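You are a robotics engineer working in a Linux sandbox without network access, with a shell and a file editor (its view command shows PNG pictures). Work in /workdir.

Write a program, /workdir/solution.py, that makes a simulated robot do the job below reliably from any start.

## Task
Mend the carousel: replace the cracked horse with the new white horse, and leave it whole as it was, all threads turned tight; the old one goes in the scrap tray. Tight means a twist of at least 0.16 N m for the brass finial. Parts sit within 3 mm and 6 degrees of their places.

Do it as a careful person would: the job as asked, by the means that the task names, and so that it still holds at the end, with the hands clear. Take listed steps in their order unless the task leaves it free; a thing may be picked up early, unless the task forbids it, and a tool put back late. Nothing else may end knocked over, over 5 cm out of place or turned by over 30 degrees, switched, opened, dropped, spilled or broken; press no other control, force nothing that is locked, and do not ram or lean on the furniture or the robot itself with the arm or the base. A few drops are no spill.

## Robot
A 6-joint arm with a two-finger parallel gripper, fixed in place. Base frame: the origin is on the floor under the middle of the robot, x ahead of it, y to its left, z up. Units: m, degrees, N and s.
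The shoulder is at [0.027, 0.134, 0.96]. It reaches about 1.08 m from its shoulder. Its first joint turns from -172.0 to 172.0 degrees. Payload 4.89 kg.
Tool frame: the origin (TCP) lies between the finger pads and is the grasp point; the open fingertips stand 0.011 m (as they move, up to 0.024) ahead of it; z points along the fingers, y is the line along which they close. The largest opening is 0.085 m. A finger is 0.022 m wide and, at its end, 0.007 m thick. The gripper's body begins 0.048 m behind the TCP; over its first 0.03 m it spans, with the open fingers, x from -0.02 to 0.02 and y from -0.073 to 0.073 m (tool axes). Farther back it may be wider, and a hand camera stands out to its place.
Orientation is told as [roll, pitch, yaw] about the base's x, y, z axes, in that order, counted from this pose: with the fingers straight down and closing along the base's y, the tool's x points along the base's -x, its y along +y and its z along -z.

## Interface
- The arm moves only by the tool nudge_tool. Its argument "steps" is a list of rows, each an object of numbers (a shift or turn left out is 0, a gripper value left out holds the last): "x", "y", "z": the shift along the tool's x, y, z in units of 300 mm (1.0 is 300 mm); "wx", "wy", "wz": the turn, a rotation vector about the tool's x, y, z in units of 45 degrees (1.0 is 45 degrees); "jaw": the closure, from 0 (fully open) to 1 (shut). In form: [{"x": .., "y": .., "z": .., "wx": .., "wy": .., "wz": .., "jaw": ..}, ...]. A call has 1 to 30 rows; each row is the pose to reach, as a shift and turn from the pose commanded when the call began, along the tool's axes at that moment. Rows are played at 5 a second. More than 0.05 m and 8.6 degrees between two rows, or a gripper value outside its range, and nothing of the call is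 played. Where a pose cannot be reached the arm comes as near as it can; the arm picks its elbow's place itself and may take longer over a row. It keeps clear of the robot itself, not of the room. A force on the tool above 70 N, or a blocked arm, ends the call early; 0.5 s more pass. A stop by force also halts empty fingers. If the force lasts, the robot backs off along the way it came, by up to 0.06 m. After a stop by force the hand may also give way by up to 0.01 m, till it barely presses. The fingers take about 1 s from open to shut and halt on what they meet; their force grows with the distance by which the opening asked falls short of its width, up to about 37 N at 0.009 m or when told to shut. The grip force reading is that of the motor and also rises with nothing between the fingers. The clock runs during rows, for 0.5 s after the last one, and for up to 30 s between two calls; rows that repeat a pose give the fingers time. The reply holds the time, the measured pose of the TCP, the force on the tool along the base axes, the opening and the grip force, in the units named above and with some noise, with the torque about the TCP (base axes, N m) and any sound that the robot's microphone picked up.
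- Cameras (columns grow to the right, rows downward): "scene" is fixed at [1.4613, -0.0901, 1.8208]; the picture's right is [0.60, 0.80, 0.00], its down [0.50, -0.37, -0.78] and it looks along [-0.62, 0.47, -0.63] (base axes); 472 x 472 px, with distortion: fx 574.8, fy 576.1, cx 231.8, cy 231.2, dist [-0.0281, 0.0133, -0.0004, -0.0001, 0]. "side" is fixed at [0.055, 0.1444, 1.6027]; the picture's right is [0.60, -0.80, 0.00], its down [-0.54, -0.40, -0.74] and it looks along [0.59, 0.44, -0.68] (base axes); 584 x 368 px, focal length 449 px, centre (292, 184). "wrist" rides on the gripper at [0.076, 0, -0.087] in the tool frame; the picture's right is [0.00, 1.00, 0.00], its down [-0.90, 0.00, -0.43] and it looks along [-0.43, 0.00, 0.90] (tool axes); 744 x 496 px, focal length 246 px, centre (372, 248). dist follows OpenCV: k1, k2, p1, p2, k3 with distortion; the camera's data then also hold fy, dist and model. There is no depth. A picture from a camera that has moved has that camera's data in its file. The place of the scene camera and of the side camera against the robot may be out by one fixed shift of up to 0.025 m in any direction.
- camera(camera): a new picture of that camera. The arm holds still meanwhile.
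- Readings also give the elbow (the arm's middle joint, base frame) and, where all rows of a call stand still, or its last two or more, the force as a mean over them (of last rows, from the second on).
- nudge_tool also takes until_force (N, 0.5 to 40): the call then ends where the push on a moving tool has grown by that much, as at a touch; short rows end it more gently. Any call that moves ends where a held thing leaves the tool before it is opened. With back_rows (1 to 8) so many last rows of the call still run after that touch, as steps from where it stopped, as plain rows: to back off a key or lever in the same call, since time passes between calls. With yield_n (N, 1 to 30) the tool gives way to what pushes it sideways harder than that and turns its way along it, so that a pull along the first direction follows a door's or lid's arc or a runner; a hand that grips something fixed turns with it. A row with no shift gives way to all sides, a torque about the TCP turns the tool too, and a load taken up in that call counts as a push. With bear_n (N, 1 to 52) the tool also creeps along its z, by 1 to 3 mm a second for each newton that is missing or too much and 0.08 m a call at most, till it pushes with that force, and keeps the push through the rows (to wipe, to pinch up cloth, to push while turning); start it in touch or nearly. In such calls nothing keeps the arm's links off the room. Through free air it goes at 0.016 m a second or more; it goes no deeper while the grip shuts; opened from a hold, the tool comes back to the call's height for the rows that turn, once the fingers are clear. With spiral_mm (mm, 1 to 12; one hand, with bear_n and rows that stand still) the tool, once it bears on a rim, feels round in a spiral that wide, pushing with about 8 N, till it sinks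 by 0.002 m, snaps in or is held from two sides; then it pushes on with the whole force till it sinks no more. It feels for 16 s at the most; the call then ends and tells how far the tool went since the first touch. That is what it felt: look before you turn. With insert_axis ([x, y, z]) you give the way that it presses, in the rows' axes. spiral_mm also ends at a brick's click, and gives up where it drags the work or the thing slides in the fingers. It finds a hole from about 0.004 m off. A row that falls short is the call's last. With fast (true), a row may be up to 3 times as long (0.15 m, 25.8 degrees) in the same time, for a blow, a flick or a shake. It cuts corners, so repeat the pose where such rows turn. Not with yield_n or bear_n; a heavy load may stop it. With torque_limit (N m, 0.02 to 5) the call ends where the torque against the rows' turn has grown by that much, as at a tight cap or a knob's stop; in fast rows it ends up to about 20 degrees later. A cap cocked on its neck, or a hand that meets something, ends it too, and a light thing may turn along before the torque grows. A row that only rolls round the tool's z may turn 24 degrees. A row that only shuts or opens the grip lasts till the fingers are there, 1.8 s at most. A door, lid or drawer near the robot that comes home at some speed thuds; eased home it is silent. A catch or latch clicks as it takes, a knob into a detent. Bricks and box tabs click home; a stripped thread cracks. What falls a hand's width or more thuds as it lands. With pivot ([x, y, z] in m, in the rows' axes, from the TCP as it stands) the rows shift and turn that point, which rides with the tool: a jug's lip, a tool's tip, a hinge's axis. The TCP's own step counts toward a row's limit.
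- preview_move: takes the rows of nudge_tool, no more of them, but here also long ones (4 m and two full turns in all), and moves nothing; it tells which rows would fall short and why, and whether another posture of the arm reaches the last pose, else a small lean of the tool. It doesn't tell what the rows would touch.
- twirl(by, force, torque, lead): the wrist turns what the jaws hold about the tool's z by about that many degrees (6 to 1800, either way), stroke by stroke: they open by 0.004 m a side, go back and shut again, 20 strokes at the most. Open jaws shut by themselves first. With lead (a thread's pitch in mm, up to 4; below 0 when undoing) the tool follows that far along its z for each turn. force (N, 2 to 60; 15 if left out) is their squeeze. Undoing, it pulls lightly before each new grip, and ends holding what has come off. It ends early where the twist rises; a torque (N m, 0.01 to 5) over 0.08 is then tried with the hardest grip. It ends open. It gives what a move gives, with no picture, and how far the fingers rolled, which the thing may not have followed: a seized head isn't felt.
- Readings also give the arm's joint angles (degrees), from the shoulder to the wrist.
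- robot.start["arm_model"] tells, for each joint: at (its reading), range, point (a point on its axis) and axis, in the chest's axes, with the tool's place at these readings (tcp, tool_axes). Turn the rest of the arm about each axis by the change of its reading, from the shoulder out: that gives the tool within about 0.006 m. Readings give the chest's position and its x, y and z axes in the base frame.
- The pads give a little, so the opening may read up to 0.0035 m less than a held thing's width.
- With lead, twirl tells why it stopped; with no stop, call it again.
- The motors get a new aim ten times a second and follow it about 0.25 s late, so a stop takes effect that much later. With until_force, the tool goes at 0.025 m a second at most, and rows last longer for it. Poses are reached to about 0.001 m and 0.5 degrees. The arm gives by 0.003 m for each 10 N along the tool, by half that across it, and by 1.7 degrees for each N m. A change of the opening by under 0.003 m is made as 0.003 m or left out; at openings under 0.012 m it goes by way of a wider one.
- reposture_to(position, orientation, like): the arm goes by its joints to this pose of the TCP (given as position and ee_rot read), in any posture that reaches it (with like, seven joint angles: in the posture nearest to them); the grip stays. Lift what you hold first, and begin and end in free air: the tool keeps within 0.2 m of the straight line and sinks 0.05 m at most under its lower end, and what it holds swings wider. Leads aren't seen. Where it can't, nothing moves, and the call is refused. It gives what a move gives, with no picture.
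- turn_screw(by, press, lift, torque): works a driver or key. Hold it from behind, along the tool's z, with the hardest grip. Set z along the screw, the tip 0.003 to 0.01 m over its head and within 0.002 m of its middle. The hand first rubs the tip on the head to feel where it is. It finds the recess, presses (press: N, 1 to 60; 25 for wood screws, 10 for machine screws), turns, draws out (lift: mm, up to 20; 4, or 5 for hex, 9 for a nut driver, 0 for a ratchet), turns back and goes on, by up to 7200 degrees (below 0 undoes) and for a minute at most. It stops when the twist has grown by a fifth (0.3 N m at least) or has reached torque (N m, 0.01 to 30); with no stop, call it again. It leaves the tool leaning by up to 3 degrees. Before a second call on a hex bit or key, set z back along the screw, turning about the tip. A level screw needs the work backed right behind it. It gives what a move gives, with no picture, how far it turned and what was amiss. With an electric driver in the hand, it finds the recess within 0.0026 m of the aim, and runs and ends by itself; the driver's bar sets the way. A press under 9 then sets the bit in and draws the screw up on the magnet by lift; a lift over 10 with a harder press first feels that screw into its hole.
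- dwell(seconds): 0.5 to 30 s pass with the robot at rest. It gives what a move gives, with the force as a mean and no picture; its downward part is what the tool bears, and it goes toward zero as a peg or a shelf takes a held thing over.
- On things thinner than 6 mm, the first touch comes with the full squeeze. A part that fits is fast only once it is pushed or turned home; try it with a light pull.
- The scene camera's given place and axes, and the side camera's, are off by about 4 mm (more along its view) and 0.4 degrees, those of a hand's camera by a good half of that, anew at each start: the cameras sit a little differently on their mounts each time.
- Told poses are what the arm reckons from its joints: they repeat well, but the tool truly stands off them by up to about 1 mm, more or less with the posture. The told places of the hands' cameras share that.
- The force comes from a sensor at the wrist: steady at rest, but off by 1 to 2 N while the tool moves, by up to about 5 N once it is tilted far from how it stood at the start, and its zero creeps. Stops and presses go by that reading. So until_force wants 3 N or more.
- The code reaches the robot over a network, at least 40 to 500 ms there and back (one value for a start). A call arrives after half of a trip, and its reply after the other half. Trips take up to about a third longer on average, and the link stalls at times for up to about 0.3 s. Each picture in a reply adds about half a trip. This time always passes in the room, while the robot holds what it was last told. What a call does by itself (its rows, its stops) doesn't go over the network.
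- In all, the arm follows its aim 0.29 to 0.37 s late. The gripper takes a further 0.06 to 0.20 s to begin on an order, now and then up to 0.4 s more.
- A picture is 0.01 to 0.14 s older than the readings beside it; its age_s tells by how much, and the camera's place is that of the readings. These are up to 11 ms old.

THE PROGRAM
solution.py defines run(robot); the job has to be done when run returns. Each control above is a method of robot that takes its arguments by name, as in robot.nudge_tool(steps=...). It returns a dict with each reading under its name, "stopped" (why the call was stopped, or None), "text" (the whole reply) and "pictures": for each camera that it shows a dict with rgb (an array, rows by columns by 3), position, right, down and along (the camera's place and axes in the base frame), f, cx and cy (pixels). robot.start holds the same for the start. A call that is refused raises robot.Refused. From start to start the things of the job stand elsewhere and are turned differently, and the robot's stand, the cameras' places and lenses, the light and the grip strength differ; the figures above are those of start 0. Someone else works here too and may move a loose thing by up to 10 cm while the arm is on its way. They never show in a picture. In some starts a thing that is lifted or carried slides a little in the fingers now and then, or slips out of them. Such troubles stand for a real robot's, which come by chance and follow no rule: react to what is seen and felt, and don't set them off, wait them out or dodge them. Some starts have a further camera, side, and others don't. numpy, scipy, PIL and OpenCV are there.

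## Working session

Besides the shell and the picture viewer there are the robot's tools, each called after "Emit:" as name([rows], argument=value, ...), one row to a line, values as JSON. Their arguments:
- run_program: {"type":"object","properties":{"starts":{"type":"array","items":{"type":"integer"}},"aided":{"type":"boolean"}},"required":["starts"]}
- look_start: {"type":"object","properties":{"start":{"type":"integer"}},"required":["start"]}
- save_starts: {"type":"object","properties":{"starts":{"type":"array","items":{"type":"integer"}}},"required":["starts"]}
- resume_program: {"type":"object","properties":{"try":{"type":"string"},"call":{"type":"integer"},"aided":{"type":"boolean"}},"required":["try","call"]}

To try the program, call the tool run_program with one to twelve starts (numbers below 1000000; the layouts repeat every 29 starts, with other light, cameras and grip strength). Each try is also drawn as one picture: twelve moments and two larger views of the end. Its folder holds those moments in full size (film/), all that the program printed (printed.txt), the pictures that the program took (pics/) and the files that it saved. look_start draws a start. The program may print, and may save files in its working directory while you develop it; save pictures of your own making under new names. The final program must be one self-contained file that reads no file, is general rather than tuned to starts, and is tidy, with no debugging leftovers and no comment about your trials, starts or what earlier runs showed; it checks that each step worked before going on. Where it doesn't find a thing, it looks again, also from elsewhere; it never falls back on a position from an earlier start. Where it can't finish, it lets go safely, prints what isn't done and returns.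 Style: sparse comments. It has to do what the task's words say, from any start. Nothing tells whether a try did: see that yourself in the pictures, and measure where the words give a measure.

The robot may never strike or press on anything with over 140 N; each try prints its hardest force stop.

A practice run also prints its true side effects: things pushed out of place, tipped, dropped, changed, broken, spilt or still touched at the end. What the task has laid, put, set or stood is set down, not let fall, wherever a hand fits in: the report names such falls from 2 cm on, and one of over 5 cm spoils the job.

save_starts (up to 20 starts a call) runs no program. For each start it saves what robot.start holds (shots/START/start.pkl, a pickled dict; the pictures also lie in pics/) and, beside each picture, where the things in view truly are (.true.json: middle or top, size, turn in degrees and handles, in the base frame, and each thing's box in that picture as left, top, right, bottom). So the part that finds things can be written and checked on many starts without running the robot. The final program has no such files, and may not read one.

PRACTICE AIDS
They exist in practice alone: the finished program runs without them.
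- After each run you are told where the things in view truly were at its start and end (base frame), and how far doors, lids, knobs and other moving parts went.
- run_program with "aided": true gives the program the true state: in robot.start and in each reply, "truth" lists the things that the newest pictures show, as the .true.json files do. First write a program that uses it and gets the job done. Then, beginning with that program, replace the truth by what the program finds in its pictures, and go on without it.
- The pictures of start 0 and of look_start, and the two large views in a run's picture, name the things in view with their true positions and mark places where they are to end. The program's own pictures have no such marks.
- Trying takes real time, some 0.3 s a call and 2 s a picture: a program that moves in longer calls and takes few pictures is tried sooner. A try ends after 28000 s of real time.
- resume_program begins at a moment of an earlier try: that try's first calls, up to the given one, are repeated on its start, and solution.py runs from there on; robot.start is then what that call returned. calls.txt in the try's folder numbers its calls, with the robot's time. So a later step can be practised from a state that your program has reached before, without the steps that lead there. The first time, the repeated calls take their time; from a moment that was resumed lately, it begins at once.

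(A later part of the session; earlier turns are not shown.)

```bash
cd /workdir; cat src/p6_steps.py
```

```text
# ---------------------------------------------------------------- the job

STROKE, ATTEMPTS = 236.0, 5
TIGHT, FIRM = 0.16, 0.23
STROKE_RISE = PITCH * STROKE / 360


class Job(Bench):
    def __init__(self, robot):
        super().__init__(robot)
        self.rise, self.threaded = 0.0, True
        self.pulled = self.scrapped = False
        self.sweep = self.canopy_yaw = None

    def survey(self):
        """Finds everything, and calibrates the hand camera on the canopy."""
        arm, canopy = self.arm, self.canopy
        canopy.height_slack = 0.006
        chart = Chart((0, 0), 1.0, 0.006)
        maps = [np.abs(stripe_map(chart, View(picture), TABLE + CANOPY_SEAT)).astype(np.float32)
                for picture in arm.robot.start['pictures'].values()]
        for cell in chart.peaks(sum(cv2.dilate(m, np.ones((9, 9))) + 0.3 * m for m in maps), 0.2, 0.0):
            self.centre = at_height(chart.xy[cell], TABLE)
            with suppress(Trouble):
                first = self.search(canopy)
                break
        else:
            raise Trouble('the carousel is not found')
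        gains = CREAM / np.median(first.colours(canopy.pose(CREAM_STRIPES))[0], 0)
        first.rgb *= gains
        arm.balance *= gains
        facing = Room([first], canopy.pose.p).facing
        views = [self.sight(canopy, lambda: hand(canopy.pose.p + 0.1 * EZ - 0.08 * heading(facing), facing, 25), 0.045)]
        high = min(facing + STROKE / 2, joints(finial_grip(canopy.pose.p, facing))[1] + ROLL_LIMIT - 8)
        self.sweep = high - STROKE, high
        for yaw in np.linspace(high, high - STROKE, 3):
            views.append(self.sight(canopy, lambda: self.over_finial(yaw)))
        self.calibrate([first] + views)
        self.centre = at_height(canopy.pose.p, TABLE)
        self.room = Room(views[1:], self.centre)
        self.room.see(first, views[0])
        for part in (self.tray, self.block):
            if not any(part.spot(view, self.centre) for view in [first] + views):
                self.search(part)
        for point, radius in ((self.centre, 0.13), (self.tray.pose.p, 0.15), (self.block.pose.p, 0.1)):
            self.room.explain(point, radius)

    def calibrate(self, views):
        """Corrects the camera's mount so that all views show the canopy in one place."""
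        canopy = self.canopy
        guess = upright(at_height(canopy.pose.p, TABLE + CANOPY_SEAT), canopy.pose.yaw)
        pose = fit(canopy_model, views, guess, (0.005, 0.005, 0.001, 0, 3), (16, 12, 9, 6, 4, 3, 2, 2),
                   np.r_[[0.003] * 3, np.radians([0.4] * 3)])
        if not all((seen := canopy.match(view, pose)) and gap(seen.p, pose.p) < 0.002 for view in views):
            self.arm.mount[:] = 0
            raise Trouble('the views of the canopy do not agree')
        canopy.pose, canopy.height_slack = pose, Part.height_slack

    # ---- the finial

    def over_finial(self, yaw):
        return finial_grip(self.canopy.pose((0, 0, HUB_TOP + 0.03)), yaw)

    def grip_on_rod(self, yaw):
        """Grips the finial if it is seen on the rod, and tells whether it was."""
        view = self.sight(self.canopy, lambda: self.over_finial(yaw), 0.045)
        self.centre = at_height(self.canopy.pose.p, TABLE)
        self.tray.spot(view)
        self.block.spot(view)
        pose = upright(self.canopy.pose((0, 0, HUB_TOP + self.rise)))
        if not self.threaded and gold(view.colours(pose(FINIAL_MARKS[GOLD][:, :3]))[0]).mean() < 0.55:
            self.finial.fallen = True
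            return False
        self.finial.pose, self.finial.fallen = pose, False
        self.grip(self.finial, finial_grip(pose.p, yaw))
        return True

    def regrip(self, yaw, opening):
        """Opens, goes round to that yaw on the carousel's axis, and closes to the opening."""
        arm = self.arm
        arm.jaws(FINIAL_WIDTH + 0.009)
        arm.roll(to_state(arm.aim)[5] - yaw)
        seen = self.canopy.match(arm.look(), self.canopy.pose)
        if seen and gap(seen.p, self.canopy.pose.p) > 0.0015:
            self.canopy.pose = seen
        self.finial.pose = upright(self.canopy.pose((0, 0, HUB_TOP + self.rise)))
        arm.settle(finial_grip(self.finial.pose.p, yaw))
        arm.jaws(opening)
        self.grasp = self.finial.squeezed(arm.tool.inv() @ self.finial.pose)
        self.check_grip()

    def pull_test(self, force):
        """Tells whether the thread holds the finial; if not, it is lifted off the rod."""
        arm = self.arm
        low = arm.tool.p[2]
        arm.touch(raised(arm.aim, 0.008), force)
        self.check_grip()
        self.threaded = arm.tool.p[2] < low + 0.0015
        if not self.threaded:
            arm.go(Pose(at_height(arm.aim.p, low + 0.012), arm.aim.R), pace=0.004)
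        return self.threaded

    def canopy_room(self):
        """The spot that is kept free for the canopy while that is still to come off."""
        due = self.canopy.pose.p[2] > TABLE + 0.05 and not self.pulled
        return [disc(self.parking(self.canopy)[0], CANOPY_RADIUS, 0)] if due else []

    def retrieve_finial(self):
        if self.finial.fallen:
            self.stand(self.finial, self.canopy_room())

    def unscrew(self):
        for _ in range(16):
            if self.threaded:
                self.rise = min(self.rise + STROKE_RISE, THREAD)
                share = 1.0 if self.rise < THREAD else 0.5
                self.arm.roll(-share * STROKE, -share * STROKE_RISE)
            if self.rise == THREAD and not self.pull_test(3.0):
                return
            self.regrip(self.sweep[0], 0.0)
        raise Trouble('the finial does not come off')

    def remove_finial(self):
        finial = self.finial
        point, yaw = self.parking(finial, self.canopy_room())
        if not self.held:
            if not self.grip_on_rod(self.sweep[0]):
                return
            self.unscrew()
        self.look()
        self.lay(upright(point, finial.pose.yaw + yaw - to_state(self.arm.tool)[5]))
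        finial.fallen = not finial.spot(self.look())

    def take_finial(self):
        finial = self.finial
        yaw = self.stand(finial)

        def grip():
            tool = finial_grip(finial.pose.p, yaw)
            if ease(tool, self.obstacles(finial), 0.045) < -0.002:
                raise Trouble('the finial stands in an awkward place')
            return tool

        self.sight(finial, lambda: backed(grip(), 0.03), 0.045)
        self.grip(finial, grip())
        self.arm.go(raised(self.arm.aim, 0.012), pace=0.006)

    def over_rod(self):
        canopy = self.canopy
        for _ in range(4):
            self.centre = at_height(canopy.pose.p, TABLE)
            self.carry(finial_grip(self.centre + (ROD_TOP + 0.012) * EZ, self.sweep[1] - STROKE / 2))
            if not canopy.spot(self.look()):
                self.search(canopy)
            elif gap(self.centre, canopy.pose.p) < 0.008:
                return
        raise Trouble('the canopy does not stay put')

    def start_thread(self):
        """The fingers keep hold of the finial until its thread has caught."""
        arm = self.arm
        for nudge in NUDGES:
            self.over_rod()
            tip = at_height(self.canopy.pose.p + nudge, TABLE + ROD_TOP)
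            above = self.tool_for(upright(tip + 0.01 * EZ, self.finial.pose.yaw))
            arm.settle(above)
            arm.touch(raised(above, -0.019))
            self.check_grip()
            arm.roll(STROKE / 2, step=12.0, bear_n=3.0)
            if self.pull_test(5.0):
                self.rise = THREAD - STROKE_RISE / 2
                return
        raise Trouble('the thread does not catch')

    def screw_on(self):
        arm, finial = self.arm, self.finial
        if self.held:
            ready = not finial.fallen and abs(arm.width - FINIAL_WIDTH) < 0.0028 and finial.pose.lean < 8
        else:
            ready = gap(finial.pose.p, self.canopy.pose.p) < 0.03 and self.grip_on_rod(self.room.facing)
        if not ready:
            self.take_finial()
        if not self.threaded:
            self.start_thread()
        for _ in range(16):
            self.regrip(self.sweep[1], FINIAL_WIDTH - 0.0035)
            slow = self.rise < STROKE_RISE + 0.7 * PITCH
            stopped = arm.roll(STROKE, min(STROKE_RISE, self.rise), 9.0 if slow else 24.0, torque_limit=0.08)
            self.rise = max(self.rise - PITCH * (self.sweep[1] - to_state(arm.tool)[5]) / 360, 0.0)
            if stopped and slow:
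                break
        self.rise = 0.0
        self.tighten()
        self.release()

    def tighten(self):
        """Turns on by small steps with the hardest grip; the twist is read after each, at rest."""
        arm, twist = self.arm, 0.0
        arm.jaws(FINIAL_WIDTH + 0.009)
        idle = arm.reply['torque'][2]
        self.regrip(self.room.facing, 0.0)
        for _ in range(24):
            arm.roll(4.0)
            twist = max(twist, arm.reply['torque'][2] - idle)
            if twist >= FIRM:
                return
        if twist < TIGHT + 0.02:
            raise Trouble('the finial does not get tight')

    # ---- the canopy

    def take_canopy(self):
        canopy = self.canopy

        def grip():
            grips = [hub_grip(canopy.pose.p, outward(canopy.pose.p) + swing) for swing in (0, 30, -30, 60, -60)]
            obstacles = self.obstacles(canopy, 'rod')
            best = max(grips, key=lambda tool: min(ease(tool, obstacles, 0.045), 0.005))
            if canopy.pose.p[2] < TABLE + 0.05 and ease(best, obstacles, 0.045) < 0:
                canopy.fallen = True
                raise Trouble('the canopy stands in an awkward place')
            return best

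        view = self.search(canopy)
        self.tray.spot(view)
        self.block.spot(view)
        self.sight(canopy, lambda: backed(grip(), 0.035), 0.045)
        on_column = canopy.pose.p[2] > TABLE + 0.05
        if on_column:
            self.centre, self.canopy_yaw = at_height(canopy.pose.p, TABLE), self.canopy_yaw or canopy.pose.yaw
        self.grip(canopy, grip())
        self.arm.go(raised(self.arm.aim, ROD_TOP - CANOPY_SEAT + 0.008 if on_column else 0.02), pace=0.01)

    def canopy_sits(self):
        """Looks whether the canopy is on its column."""
        canopy, seat = self.canopy, upright(self.centre + CANOPY_SEAT * EZ, self.canopy.pose.yaw)
        if canopy.fallen:
            self.travel(next(self.overviews()))
        before, canopy.pose = canopy.pose, seat
        sits = canopy.spot(self.look()) and close(upright(canopy.pose.p), upright(seat.p), 0.005, 1)
        canopy.pose, canopy.fallen = canopy.pose if sits else before, not sits
        return sits

    def remove_canopy(self):
        canopy = self.canopy
        if not canopy.fallen or not self.held and self.canopy_sits():
            point, yaw = self.parking(canopy)
            if not self.held:
                self.take_canopy()
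            self.look()
            self.lay(upright(point, canopy.pose.yaw + yaw - to_state(self.arm.tool)[5]))
            canopy.fallen = not canopy.spot(self.look())
        if canopy.fallen:
            self.stand(canopy)

    def close_canopy(self):
        canopy = self.canopy
        if canopy.fallen:
            if not self.held and self.canopy_sits():
                return
            self.stand(canopy)
        if not self.held:
            self.take_canopy()
        self.look()

        def above(yaw):
            return self.tool_for(upright(self.base.pose((ROD_TOP + 0.01) * EZ), yaw))

        # As it was if the arm can do that; else turned on by whole stripes.
        turn = max(self.canopy_yaw + 60 * np.array([0, 1, -1, 2, -2, 3]), key=lambda yaw: (
            abs(wrap(to_state(above(yaw))[5] - outward(self.centre))) < 80, min(spare(above(yaw)), 0.003)))
        self.carry(above(turn))
        self.look()
        self.seat(lambda: upright(self.base.pose(CANOPY_SEAT * EZ), turn), ROD_TOP - CANOPY_SEAT - CANOPY_BORE,
                  self.base)
        self.release()
        self.centre = at_height(self.base.pose.p, TABLE)
        if not self.canopy_sits():
            raise Trouble('the canopy does not sit on its column')

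    # ---- the horses

    def place(self):
        return socket_pose(self.base.pose, self.socket)

    def find_cracked(self):
        base, facing = self.base, self.room.facing
        for swing in (0, 50, -50):
            self.travel(hand(at_height(self.centre - 0.07 * heading(facing + swing), 1.04), facing + swing, 20), 0.02)
            view = self.look()
            if not base.spot(view, self.centre):
                view = self.search(base)
            self.centre = at_height(base.pose.p, TABLE)
            tans = [tanness(view, socket_pose(base.pose, k)) for k in range(4)]
            if max(tans) > 0.3:
                self.socket = int(np.argmax(tans))
                self.old.pose = self.place()
                return
        raise Trouble('no horse looks cracked')

    def in_socket(self, horse):
        """Looks at the socket from close by, and tells whether that horse stands in it."""
        view = self.sight(self.base, lambda: backed(pole_grip(self.place(), 0, 35), 0.035), 0.018)
        self.centre = at_height(self.base.pose.p, TABLE)
        found = horse.match(view, self.place(), 1.5)
        tan = tanness(view, self.place()) * (1 if horse is self.old else -1)
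        if found and tan > 0.2 and horse_likeness(view, found) > 0.5 and close(found, self.place(), 0.003, 8):
            horse.pose = found
            return True
        return False

    def gate(self, towards):
        """A pose beside the socket by which a horse gets in or out without passing over the others."""
        steps = ((0.07, -0.01), (-0.07, -0.01), (0.045, -0.035), (-0.045, -0.035), (0, -0.05))
        return min((self.place() @ upright((x, y, CARRY - TABLE - DECK)) for x, y in steps),
                   key=lambda pose: gap(pose.p, towards))

    def beds(self):
        old = self.old
        yaw = old.pose.course if old.pose.lean > 45 else to_state(self.arm.tool)[5]
        return rests(old, self.tray.pose(TRAY_FLOOR * EZ), old.lying(), yaw)

    def take_old(self):
        """Takes the cracked horse from its socket, or from wherever it has fallen."""
        arm, old = self.arm, self.old
        if gap(old.pose.p, self.place().p) < 0.03 and self.in_socket(old):
            self.grip(old, pole_grip(old.pose, 0, 35))
            self.pulled = True
            arm.go(raised(arm.aim, CARRY - old.pose.p[2]), pace=0.006)
            self.look()
            arm.go(raised(arm.aim, CARRY - old.pose.p[2]), self.tool_for(self.gate(self.tray.pose.p)), pace=0.03)
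        elif self.pulled:
            self.scrapped = False
            self.locate(old)
            self.scrapped = self.in_tray(old.pose)
            self.pick_up(old, self.beds())
        else:
            raise Trouble('the cracked horse is not seen in its socket')

    def scrap_old(self):
        old, tray = self.old, self.tray
        if not self.held:
            self.take_old()
        for _ in range(4):
            before, carried = tray.pose, self.arm.tool @ self.grasp
            self.carry(self.tool_for(old.resting(at_height(tray.pose.p, TABLE + TRAY_TOP + 0.013), carried.R)))
            if not tray.spot(self.look()):
                self.search(tray)
            elif gap(before.p, tray.pose.p) < 0.01:
                break
        self.lay(self.reachable(self.beds()))
        self.locate(old)
        self.scrapped = self.in_tray(old.pose)
        if not self.scrapped:
            raise Trouble('the cracked horse does not lie in the tray')

    def in_tray(self, horse):
        balls = placed(self.tray.pose.inv() @ horse, HORSE_BALLS)
        return np.abs(balls[:, :2]).max() < TRAY_HALF and (balls[:, 2] - balls[:, 3]).min() < TRAY_FLOOR + 0.005

    def on_block(self, view):
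        """The new horse's pose in the block's axes, if it is seen there; its peg goes in four ways."""
        block = self.block.pose
        matches = (self.new.match(view, block @ upright(BLOCK_SEAT * EZ, 90 * k), 1.5) for k in range(4))
        best = max(filter(None, matches), key=lambda pose: pose.support, default=None)
        return best and block.inv() @ best

    def new_grip(self, horse):
        """The grip on the pole that leaves the most room, both at the block and at the socket; and that room."""
        obstacles, grips = self.obstacles(self.new), []
        for tilt, swing in product((25, 35, 10), (0, -15, 15, -30, 30, -45, 45)):
            here, there = (pole_grip(pose, swing, tilt) for pose in (horse, self.place()))
            grips.append((here, min(0.012, ease(here, obstacles, 0.02), spare(there), spare(raised(there, 0.03)))))
        return max(grips, key=lambda grip: grip[1])

    def take_new(self):
        """Takes the new horse off its block. Tells whether it stood there."""
        new, block = self.new, self.block

        def aloof(swing):
            away = outward(block.pose.p)
            return eased(hand(at_height(block.pose.p - 0.06 * heading(away), 1.02), away + swing, 15))

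        views = (self.sight(block, lambda: aloof(swing), 0.018) for swing in (20, 65))
        stand = next(filter(None, map(self.on_block, views)), None)
        for _ in range(3):
            if not stand:
                break
            view = self.sight(block, lambda: backed(self.new_grip(block.pose @ stand)[0], 0.035), height=0.99)
            before, stand = stand, self.on_block(view)
            if stand and close(stand, before, 0.005, 15) and horse_likeness(view, block.pose @ stand) > 0.4:
                new.pose = block.pose @ stand
                self.grip(new, self.new_grip(new.pose)[0])
                self.arm.go(raised(self.arm.aim, 0.02), pace=0.006)
                return True
        return False

    def stand_new(self):
        """Puts the new horse back on its block after a fall, or else where it can be gripped for that."""
        new, block = self.new, self.block
        if not self.held:
            new.pose = new.pose or block.pose
            self.locate(new)
        yaws = sorted(block.pose.yaw + 90 * np.arange(4), key=lambda yaw: abs(wrap(yaw + 90 - outward(block.pose.p))))
        best, *others = (upright(block.pose(BLOCK_SEAT * EZ), yaw) for yaw in yaws)
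        goals = [best] + [pose for pose in others if self.new_grip(pose)[1] > 0.003]
        if not self.held:
            self.pick_up(new, goals)
        goal = self.reachable([] if self.astray else goals)
        if goal.lean > 1:
            self.lay(goal)
            return
        stand = block.pose.inv() @ goal
        self.carry(self.tool_for(raised(goal, 0.03)))
        block.spot(self.look())
        self.seat(lambda: block.pose @ stand, PEG, block)
        self.release()

    def fit_new(self):
        arm, new, base = self.arm, self.new, self.base
        for _ in range(6):
            if self.held and self.fit_to_seat() or not self.held and self.take_new():
                break
            if not self.held and new.pose and gap(new.pose.p, self.place().p) < 0.03 and self.in_socket(new):
                return
            self.stand_new()
        else:
            raise Trouble('the new horse cannot be taken')
        base.spot(self.look())
        for _ in range(3):
            self.centre = at_height(base.pose.p, TABLE)
            self.carry(self.tool_for(self.gate(new.pose.p)))
            if not base.spot(self.look()):
                self.search(base)
            elif gap(self.centre, base.pose.p) < 0.008:
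                break
        arm.go(self.tool_for(raised(self.place(), CARRY - TABLE - DECK)), pace=0.02)
        base.spot(self.look())
        self.seat(self.place, PEG, base)
        self.release()
        if not self.in_socket(new):
            raise Trouble('the new horse does not sit in its socket')

    def fit_to_seat(self):
        """Tells whether the horse is held so that the hand stays outside the carousel."""
        return ease(self.tool_for(self.place()), self.obstacles('column', 'rod'), 0.02) > 0.003 \
            and self.grasp.inv().R[1, 2] > 0.1 and not self.astray

    # ---- when a step has failed

    def recover(self):
        """Gets the hand into free air; it keeps what it holds, unless the thread holds that too."""
        arm = self.arm
        arm.feel(2.0)
        if self.held is self.finial and self.threaded:
            self.release()
        if not self.held:
            arm.jaws(max(arm.width, 0.02) + 0.004 * (arm.width < 0.04))
        with suppress(Trouble):
            arm.go(eased(raised(arm.aim, 0.02)), pace=0.01)
        if self.held:
            self.look()

    def finish(self):
        """Puts down what is still held, and takes the hand away."""
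        part = self.held
        with suppress(Trouble):
            if part:
                attitudes = part.lying() if isinstance(part, Horse) else part.standing() + part.lying()
                self.lay(self.reachable(self.parked(part, attitudes)))
        with suppress(Trouble):
            if self.centre is not None:
                self.travel(next(self.overviews()))


def run(robot):
    job = Job(robot)
    steps = [(job.survey, 'find the parts'), (job.remove_finial, 'take the finial off'),
             (job.retrieve_finial, 'stand the finial up'), (job.remove_canopy, 'take the canopy off'),
             (job.find_cracked, 'find the cracked horse'), (job.retrieve_finial, 'stand the finial up'),
             (job.scrap_old, 'lay the cracked horse in the tray'), (job.fit_new, 'fit the new horse'),
             (job.close_canopy, 'put the canopy back'), (job.screw_on, 'screw the finial tight')]
    failures = 0
    while steps and failures < ATTEMPTS:
        step, task = steps[0]
        try:
            step()
            steps, failures = steps[1:], 0
        except (Trouble, robot.Refused) as trouble:
            failures += 3 if isinstance(trouble, Lost) else 1
            print(f'Could not {task}: {trouble}.')
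            with suppress(Trouble, robot.Refused):
                job.recover()
            can_wait = step == job.retrieve_finial or step == job.scrap_old and job.pulled
            if failures >= 3 and can_wait and not job.held:
                steps, failures = steps[1:], 0
    with suppress(robot.Refused):
        job.finish()
    undone = [task for step, task in steps if step not in (job.retrieve_finial, job.scrap_old)]
    undone[:0] = ['lay the cracked horse in the tray'] * (not job.scrapped)
    print('Not done: ' + '; '.join(undone) + '.' if undone else 'The carousel is mended.')
```

```bash
cd /workdir; sed -n 300,475p src/p2_parts.py; cat dev/bench.py; cat dev/hook.py; cat dev/inject.py; cat dev/mkplan.sh
```

```text
def tanness(view, pose):
    """The cracked horse has yellowed: this is above 0 for its coat and below 0 for a white one."""
    rgb = view.colours(pose(HORSE_FLESH))[0]
    return float((coat(rgb) * (2 * ramp(contrast(rgb, 0, 2), 0.11, 0.16) - 1)).mean())


# ---------------------------------------------------------------- search in any attitude
# Marks are points of a part, listed by the stain that the pictures must show there.
# Those tagged 1 show only from above, and those tagged -1 only from below.

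def stripe_marks(phase):
    angles = phase + 60.0 * np.arange(6)
    return np.vstack([tagged(r * heading(angles) + roof_height(r) * EZ, 1) for r in (0.03, 0.048, 0.064)]
                     + [tagged(HEM * heading(angles + aside) + 0.005 * EZ, -1) for aside in (21, 30, 39)])


GOLD, COAT, IVORY, SCARLET = range(4)
FINIAL_MARKS = {GOLD: tagged(rings((11.8, 0.7, 12), (11.8, 10.3, 12), (5.5, 20.5, 6), (0, 15, 1), (0, 25, 2),
                                   (0, 28, 3)), 0)}
HORSE_MARKS = {COAT: tagged(np.vstack([HORSE_COAT, MM * np.array([(x, y, z) for y in (4.5, -4.5) for x, z in (
                   (-14.5, 43), (-15, 36), (16, 46), (24, 42))])]), 0),
               GOLD: tagged(MM * np.outer((2, 6, 10, 13, 19, 25, 31, 70, 77, 84, 91, 98), EZ), 0)}
CANOPY_MARKS = {IVORY: np.vstack([stripe_marks(45), tagged(rings((52, 10, 12), (25, 10, 6)), -1)]),
                SCARLET: stripe_marks(15)}


def stained(view, point, grain):
    """Copies of the view that hold the stains, from widely blurred to sharp."""
    rgb, scale = view.rgb, view.f[0] / np.linalg.norm(point - view.eye)

    def narrow(values):
        return cv2.morphologyEx(np.float32(values), cv2.MORPH_TOPHAT, np.ones((int(0.03 * scale) | 1,) * 2))

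    pale = coat(rgb) * ramp(narrow(rgb[..., 0]) / (rgb[..., 0] + 10), 0.08, 0.25)
    stains = np.dstack([narrow(gold(rgb)), pale, cream(rgb), ramp(contrast(rgb, 0, 1), 0.16, 0.28)])
    for blur in (0.007 * grain, 0.003 * grain, 0.0015 * grain, 0.0006):
        blurred = copy(view)
        blurred.rgb = cv2.GaussianBlur(np.float32(stains * view.clear[..., None]), (0, 0), blur * scale)
        yield blurred


def agreement(marks, views, places, attitudes):
    """For each of the poses, how well the marks lie on their stains."""
    score = 1.0
    for stain, rows in marks.items():
        points = places[:, None] + rows[:, :3] @ attitudes.transpose(0, 2, 1)
        shown = [np.where(seen, stains[..., stain], 0.3) for stains, seen in (view.colours(points) for view in views)]
        facing = [np.outer(((view.eye - places) * attitudes[..., 2]).sum(1), rows[:, 3]) >= 0 for view in views]
        score = score * np.average(shown, (0, 2), facing) ** (1 / len(marks))
    return score


def grounded(height):
    """How likely a part is to stay that high above the floor."""
    return ramp(height, -0.008, -0.002) * (0.7 + 0.3 * ramp(height, 0.005, 0.002))


class Part:
    """A thing with its last known pose; it looks the same after each turn by period degrees."""
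    height_slack = 0.0007

    def __init__(self, name, model, guesses=None, period=360.0, least=0.5):
        self.name, self.model, self.guesses = name, model, guesses
        self.period, self.least, self.pose = period, least, None

    def match(self, view, guess, lean=0.0):
        slack = (0.005, 0.005, self.height_slack, lean, 8)
        found = fit(self.model, [view], guess, slack)
        if gap(found.p, guess.p) > 0.003:
            found = fit(self.model, [view], upright(at_height(found.p, guess.p[2]), found.yaw), slack)
        return found if found.support >= self.least else None

    def spot(self, view, centre=None):
        """Looks for the upright part at its last place, then all round. Tells whether it was found."""
        found = None
        if self.pose:
            level = TABLE + CANOPY_SEAT * (self.pose.p[2] > TABLE + CANOPY_SEAT / 2)
            found = self.match(view, upright(at_height(self.pose.p, level), self.pose.yaw))
        if not found or found.support < 0.7:
            chart = Chart(self.pose.p, 0.24, 0.002) if centre is None else Chart(centre, 0.5, 0.003)
            matches = [found] + [self.match(view, guess) for guess in self.guesses(chart, view)]
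            found = max(filter(None, matches), key=lambda pose: pose.support, default=None)
        if found:
            self.adopt(found)
        return bool(found)

    def adopt(self, pose):
        """Takes on the pose, turned to the like-looking one that is nearest to the last."""
        if self.pose:
            change = self.pose.R.T @ pose.R
            turn = bearing((change[0, 0] + change[1, 1], change[1, 0] - change[0, 1]))
            pose.R = pose.R @ turned(EZ, wrap(turn, self.period) - turn)
        self.pose = pose


class Loose(Part):
    """A part that gets carried. Each kind has its width between the fingers, balls, marks and middle,
    the footprint that it needs when set down, and the holds by which it can be picked up after a fall.
    """
    grain, doubt, trust, fallen = 1, 0.0, 0.45, False
    slides, sways, askews = (3, 6, 10, 13), (), (0, 25, -25)

    def resting(self, point, R):
        """The pose in that attitude with its middle over the point, and its lowest spot at that height."""
        lowest = (self.balls[:, :3] @ R[2] - self.balls[:, 3]).min()
        return Pose(at_height(point - R @ self.middle, point[2] - lowest), R)

    def tipped(self, lean):
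        """Its present attitude, tipped up or down to that lean and turned towards x."""
        return turned(EY, lean - self.pose.lean) @ turned(EZ, -self.pose.course) @ self.pose.R

    def squeezed(self, grasp):
        """Its pose in the tool's axes once the fingers have shut."""
        return grasp

    def heights(self, places, attitudes, floor):
        points = places[:, None] + self.balls[:, :3] @ attitudes.transpose(0, 2, 1)
        return (points[..., 2] - self.balls[:, 3] - floor(points)).min(1)

    def evolve(self, stages, seed, leans, floor):
        """Breeds poses round the seed until the marks lie on their stains; half of them rest on the floor."""
        rng = np.random.default_rng(0)
        middles = seed + rng.normal(0, 0.005 * self.grain, (1200, 3))
        turns = Rotation.from_euler('ZYZ', rng.uniform((0, leans[0], 0), (360, leans[1], 360), (1200, 3)), True)
        for step in range(18):
            attitudes, fine = turns.as_matrix(), 0.86 ** step
            heights = self.heights(middles - attitudes @ self.middle, attitudes, floor)
            middles[1::2, 2] -= heights[1::2]
            heights[1::2] = 0
            places = middles - attitudes @ self.middle
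            score = agreement(self.marks, stages[step // 6], places, attitudes) * grounded(heights)
            best = np.argsort(-score)[:int(150 * fine)]
            parents, noise = np.repeat(np.resize(best, 300), 2), rng.normal(0, fine, (600, 6))
            noise[:2 * len(best)] = 0
            middles = middles[parents] + 0.004 * self.grain * noise[:, :3]
            turns = Rotation.from_rotvec(0.3 * noise[:, 3:]) * turns[parents]
        return Pose(places[best[0]], attitudes[best[0]]), score.max()

    def sightings(self, views, near, room, floor):
        """Poses in any attitude that agree with pictures of the point, the best first."""
        wide, *stages = zip(*(stained(view, near, self.grain) for view in views))
        chart, levels = room.chart, TABLE + self.grain * np.arange(0.008, 0.07, 0.012)
        votes = np.array([np.mean([(stains[..., list(self.marks)].prod(2) * seen + 0.001) ** 0.3
                                   for stains, seen in (chart.look(view, z) for view in wide)], 0) for z in levels])
        votes *= room.open() * np.exp(-2 * chart.distance(near))
        found = []
        for cell, leans in product(chart.peaks(votes.max(0), 0.02 + 0.01 * self.grain, 0.14, 5),
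                                   ((0, 55), (55, 100), (80, 115), (115, 180))):
            seed = at_height(chart.xy[cell], levels[votes[:, cell[0], cell[1]].argmax()])
            guess, score = self.evolve(stages, seed, leans, floor)
            if score > 0.35:
                pose = fit(self.model, views, guess, (0.003, 0.003, 0.003, 12, 12), (4, 3, 2, 2, 2))
                pose.support *= score * grounded(self.heights(pose.p[None], pose.R[None], floor)[0])
                found.append(pose)
        return sorted(found, key=lambda pose: -pose.support)

    def in_hand(self, view, guess, pinch):
        """Where the part is seen in the fingers: it may have slid and swayed. Shifts below doubt are ignored."""
        in_sight = view.colours(guess(self.model(guess.inv()(view.eye))[:, :3]))[1]
        if in_sight.mean() < 0.4:
            return guess
        best = fit(self.model, [view], guess, (0.002, 0.002, 0.001, 2, 3))
        for sways, slack in (((0,), 0.001), (self.sways, 0.003)):
            for x, y, drop in product(sways, sways, MM * np.array(self.slides)):
                slid = Pose(pinch, turned((x, y, 0), 1)) @ Pose(guess.p - drop * EZ - pinch, guess.R)
                slid = fit(self.model, [view], slid, (slack, slack, 0.003, 4, 3))
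                if slid.support > best.support + 0.04:
                    best = slid
            if best.support > 0.65:
                break
        if best.support < self.trust:
            return None
        if close(best, guess, self.doubt, 6):
            return guess
        return best if close(best, guess, 0.002, 3) else fit(self.model, [view], best, (0.002, 0.002, 0.003, 4, 3))
from dev.data import *
class FakeRobot:
    start=dict(width=0.085,position=[0.4167,0.2269,1.2577],ee_rot=[0,0,0],stopped=None)
def bench(run):
    j=Job(FakeRobot()); L=open(f'/workdir/runs/{run}/printed.txt').read().split('\n')
    def pose(l):
        m=re.search(r'\[([^\]]*)\] yaw (\S+)',l); return upright(np.array([float(x) for x in m.group(1).split()])/1000,float(m.group(2)))
    j.canopy.pose=pose([l for l in L if l.startswith('MOUNT')][0]); j.centre=at_height(j.canopy.pose.p,TABLE)
    for part in (j.tray,j.block,j.base):
        c=[l for l in L if l.startswith('SPOT '+part.name) and 'NOT' not in l]
        if c: part.pose=pose(c[0])
    j.room=Room([V(run,'v%02d'%k) for k in range(2,5)],j.centre)
    j.room.see(V(run,'v00'),V(run,'v01'))
    for point, radius in ((j.centre, 0.13), (j.tray.pose.p, 0.15), (j.block.pose.p, 0.1)): j.room.explain(point, radius)
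    return j


# ======== dev hook
import pickle as _pickle, sys as _sys, time as _time
def _ps(p): return '%s yaw %.1f lean %.1f sup %.2f' % (np.round(p.p * 1000, 1), p.yaw, p.lean, getattr(p, 'support', -1))
_n = [0]; _truth = [None]; _calls = [0]
def _who():
    f = _sys._getframe(2); out = []
    while f:
        if f.f_code.co_name not in ('run', '<module>', '<lambda>', '<listcomp>', '<genexpr>') and not f.f_code.co_name.startswith('_') and f.f_globals is globals(): out.append(f.f_code.co_name)
        f = f.f_back
    return '.'.join(n for n in out[::-1] if n not in ('follow', 'play', 'note'))
_note = Arm.note
def _note2(self, reply, aim=None):
    _note(self, reply, aim)
    r = reply
    if 'pictures' not in r or not r['pictures']:
        extra = [l for l in r['text'].split('\n') if not any(l.startswith(k) for k in ('time', 'position', 'ee_rot', 'force', 'mean force', 'torque', 'width', 'grasp_force', 'joint', 'elbow', 'chest', 'stopped'))]
        print('  #%d %.1f %s %s %s F%s T%.2f w%.4f g%.0f q6 %.0f %s %s' % (_calls[0], r['time'], _who(), r['position'], r['ee_rot'], r.get('mean force', r['force']), r['torque'][2], r['width'], r['grasp_force'], r['joint angles'][-1], (r['stopped'] or '').split(';')[0].replace('the force on the tool changed by as much as was asked', 'TOUCH'), extra or ''))
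    _calls[0] += 1
Arm.note = _note2
_look = Arm.look
def _look2(self):
    if not hasattr(self, '_cam'):
        self._cam = self.robot.camera
        def cam(**k):
            r = self._cam(**k); _calls[0] += 1; _truth[0] = r.get('truth'); return r
        self.robot.camera = cam
    v = _look(self); r = self.reply; v.name = 'v%02d' % _n[0]; _n[0] += 1
    pic = dict(self.picture)
    _pickle.dump(dict(pic=pic, truth=_truth[0], p=self.tool.p, R=self.tool.R, width=self.width, mount=self.mount.copy(), balance=self.balance.copy(), who=_who()), open(v.name + '.pkl', 'wb'))
    print('LOOK', v.name, '#%d' % (_calls[0] - 1), r['time'], _who(), r['position'], r['ee_rot'])
    return v
Arm.look = _look2
_KEY = {'canopy': 'striped canopy', 'carousel': 'carousel base', 'finial': 'brass finial', 'block': 'wooden block', 'tray': 'scrap tray', 'cracked horse': 'cracked horse', 'new horse': 'white horse'}
def _true(name, p):
    c = [t for t in _truth[0] or [] if t['name'] == _KEY[name]]
    if not c or p is None: return ''
    t = min(c, key=lambda t: gap(t.get('centre', t.get('top')), p.p))
    return ' TRUE %s yaw %s tilt %s z %s' % (t.get('centre', t.get('top')), t.get('yaw'), t.get('tilt'), t.get('foot_top_z'))
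_spot = Part.spot
def _spot2(self, view, *a, **k):
    ok = _spot(self, view, *a, **k)
    print('SPOT', self.name, getattr(view, 'name', ''), _ps(self.pose) if ok else 'NOT FOUND', _true(self.name, self.pose)); return ok
Part.spot = _spot2
_inh = Loose.in_hand
def _inh2(self, view, guess, pinch):
    p = _inh(self, view, guess, pinch)
    print('HAND', self.name, _ps(p) if p else 'UNSEEN ' + _ps(guess), 'moved', np.round((p.p - guess.p) * 1000, 1) if p else None, _true(self.name, p or guess)); return p
Loose.in_hand = _inh2
_match = Part.match
def _match2(self, view, guess, *a, **k):
    p = _match(self, view, guess, *a, **k)
    if ('horse' in self.name or 'regrip' in _who()) and p: print('MATCH', self.name, _ps(p), 'guess', _ps(guess), _true(self.name, guess))
    return p
Part.match = _match2
_survey = Job.survey
def _survey2(self):
    _survey(self)
    print('MOUNT', np.round(self.arm.mount[:3] * 1000, 2), np.round(np.degrees(self.arm.mount[3:]), 2), _ps(self.canopy.pose), 'facing', round(self.room.facing, 1), 'front', round(self.room.front, 3), 'back', round(self.room.back, 3))
Job.survey = _survey2
_job = [None]; _init = Job.__init__
def _init2(self, robot):
    _init(self, robot); _job[0] = self
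Job.__init__ = _init2
_sightings = Loose.sightings
def _sightings2(self, views, near, room, floor):
    r = _sightings(self, views, near, room, floor)
    c = (0, 0, 0.015 if 'finial' in self.name else 0.0275 if 'canopy' in self.name else 0.0505)
    print('SIGHTINGS', self.name, [v.name for v in views], 'near', np.round(near * 1000), ' | '.join('%.2f %s lean %.0f course %.0f' % (p.support, np.round(p(c) * 1000), p.lean, p.course) for p in r[:2]), _true(self.name, Pose(r[0](c)) if r else Pose(near))); return r
Loose.sightings = _sightings2
_lay = Bench.lay
def _lay2(self, goal):
    print('LAY', self.held.name, _ps(goal), 'course %.0f' % goal.course); _lay(self, goal)
Bench.lay = _lay2
_run = run
def run(robot):
    t0 = _time.process_time()
    try:
        _run(robot)
    finally:
        print('CPU %.0f' % (_time.process_time() - t0)); print(' ' * 2600 + '.')
_hl = horse_likeness
def horse_likeness(view, pose):
    r = _hl(view, pose)
    if 'take_new' in _who2() or 'in_socket' in _who2():
        print('LIKE', getattr(view, 'name', ''), 'yaw %.0f' % pose.yaw, '%.2f' % r, 'coat rgb', np.round(np.median(view.colours(pose(HORSE_COAT))[0], 0)))
    return r
def _who2():
    return _who()


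# ======== dev: injected drops
import random as _random
_plan = {}      # part name -> list of row counts (None = no drop), one entry per lift
_left = [None, None]
_play = Arm.play
_rng = _random.Random()
def _play2(self, moves, opening=None, **options):
    job = _job[0]; who = _who()
    part = job.held if job else None
    free = part is not None and not (part is job.finial and job.threaded) and not any(k in who for k in ('roll', 'pull_test', 'jaws', 'regrip', 'release', 'grip.', 'touch', 'settle'))
    if part is None: _left[:] = None, None
    if free and _left[1] is not part:
        plan = _plan.get(part.name) or [None]
        _left[:] = plan.pop(0), part
    if free and _left[0] is not None:
        if _left[0] >= len(moves) - 1: _left[0] -= len(moves) - 1
        else:
            k = _left[0]; _left[0] = None
            scale = np.repeat([0.3, 45.0], 3)
            rows = [dict(zip(('x', 'y', 'z', 'wx', 'wy', 'wz'), (m / scale).tolist())) for m in moves[:k + 3]]
            for r in rows[k:]: r['jaw'] = 1 - (self.width + 0.005) / FULL_OPENING
            r = self.robot.nudge_tool(steps=rows); _calls[0] += 1
            print('INJECT', part.name, 'row', k, 'of', len(moves), who, r['position'], r['text'].count('thud'))
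            r = self.robot.nudge_tool(steps=[{'jaw': 1.0}])
            r['stopped'] = 'injected: the held thing left the tool'
            self.note(r); return True
    return _play(self, moves, opening, **options)
Arm.play = _play2
#!/bin/bash
# usage: mkplan.sh seed "python dict expr using r(a,b)"
cat > /workdir/dev/plan.py <<F

_run1 = run
def run(robot):
    _rng.seed(str(robot.start['position']) + str(robot.start['pictures']['scene']['position']) + '$1')
    r = _rng.randint
    _plan.update($2)
    print('PLAN', _plan)
    _run1(robot)
F
/workdir/dev/build.sh dev/hook.py dev/inject.py dev/plan.py
```

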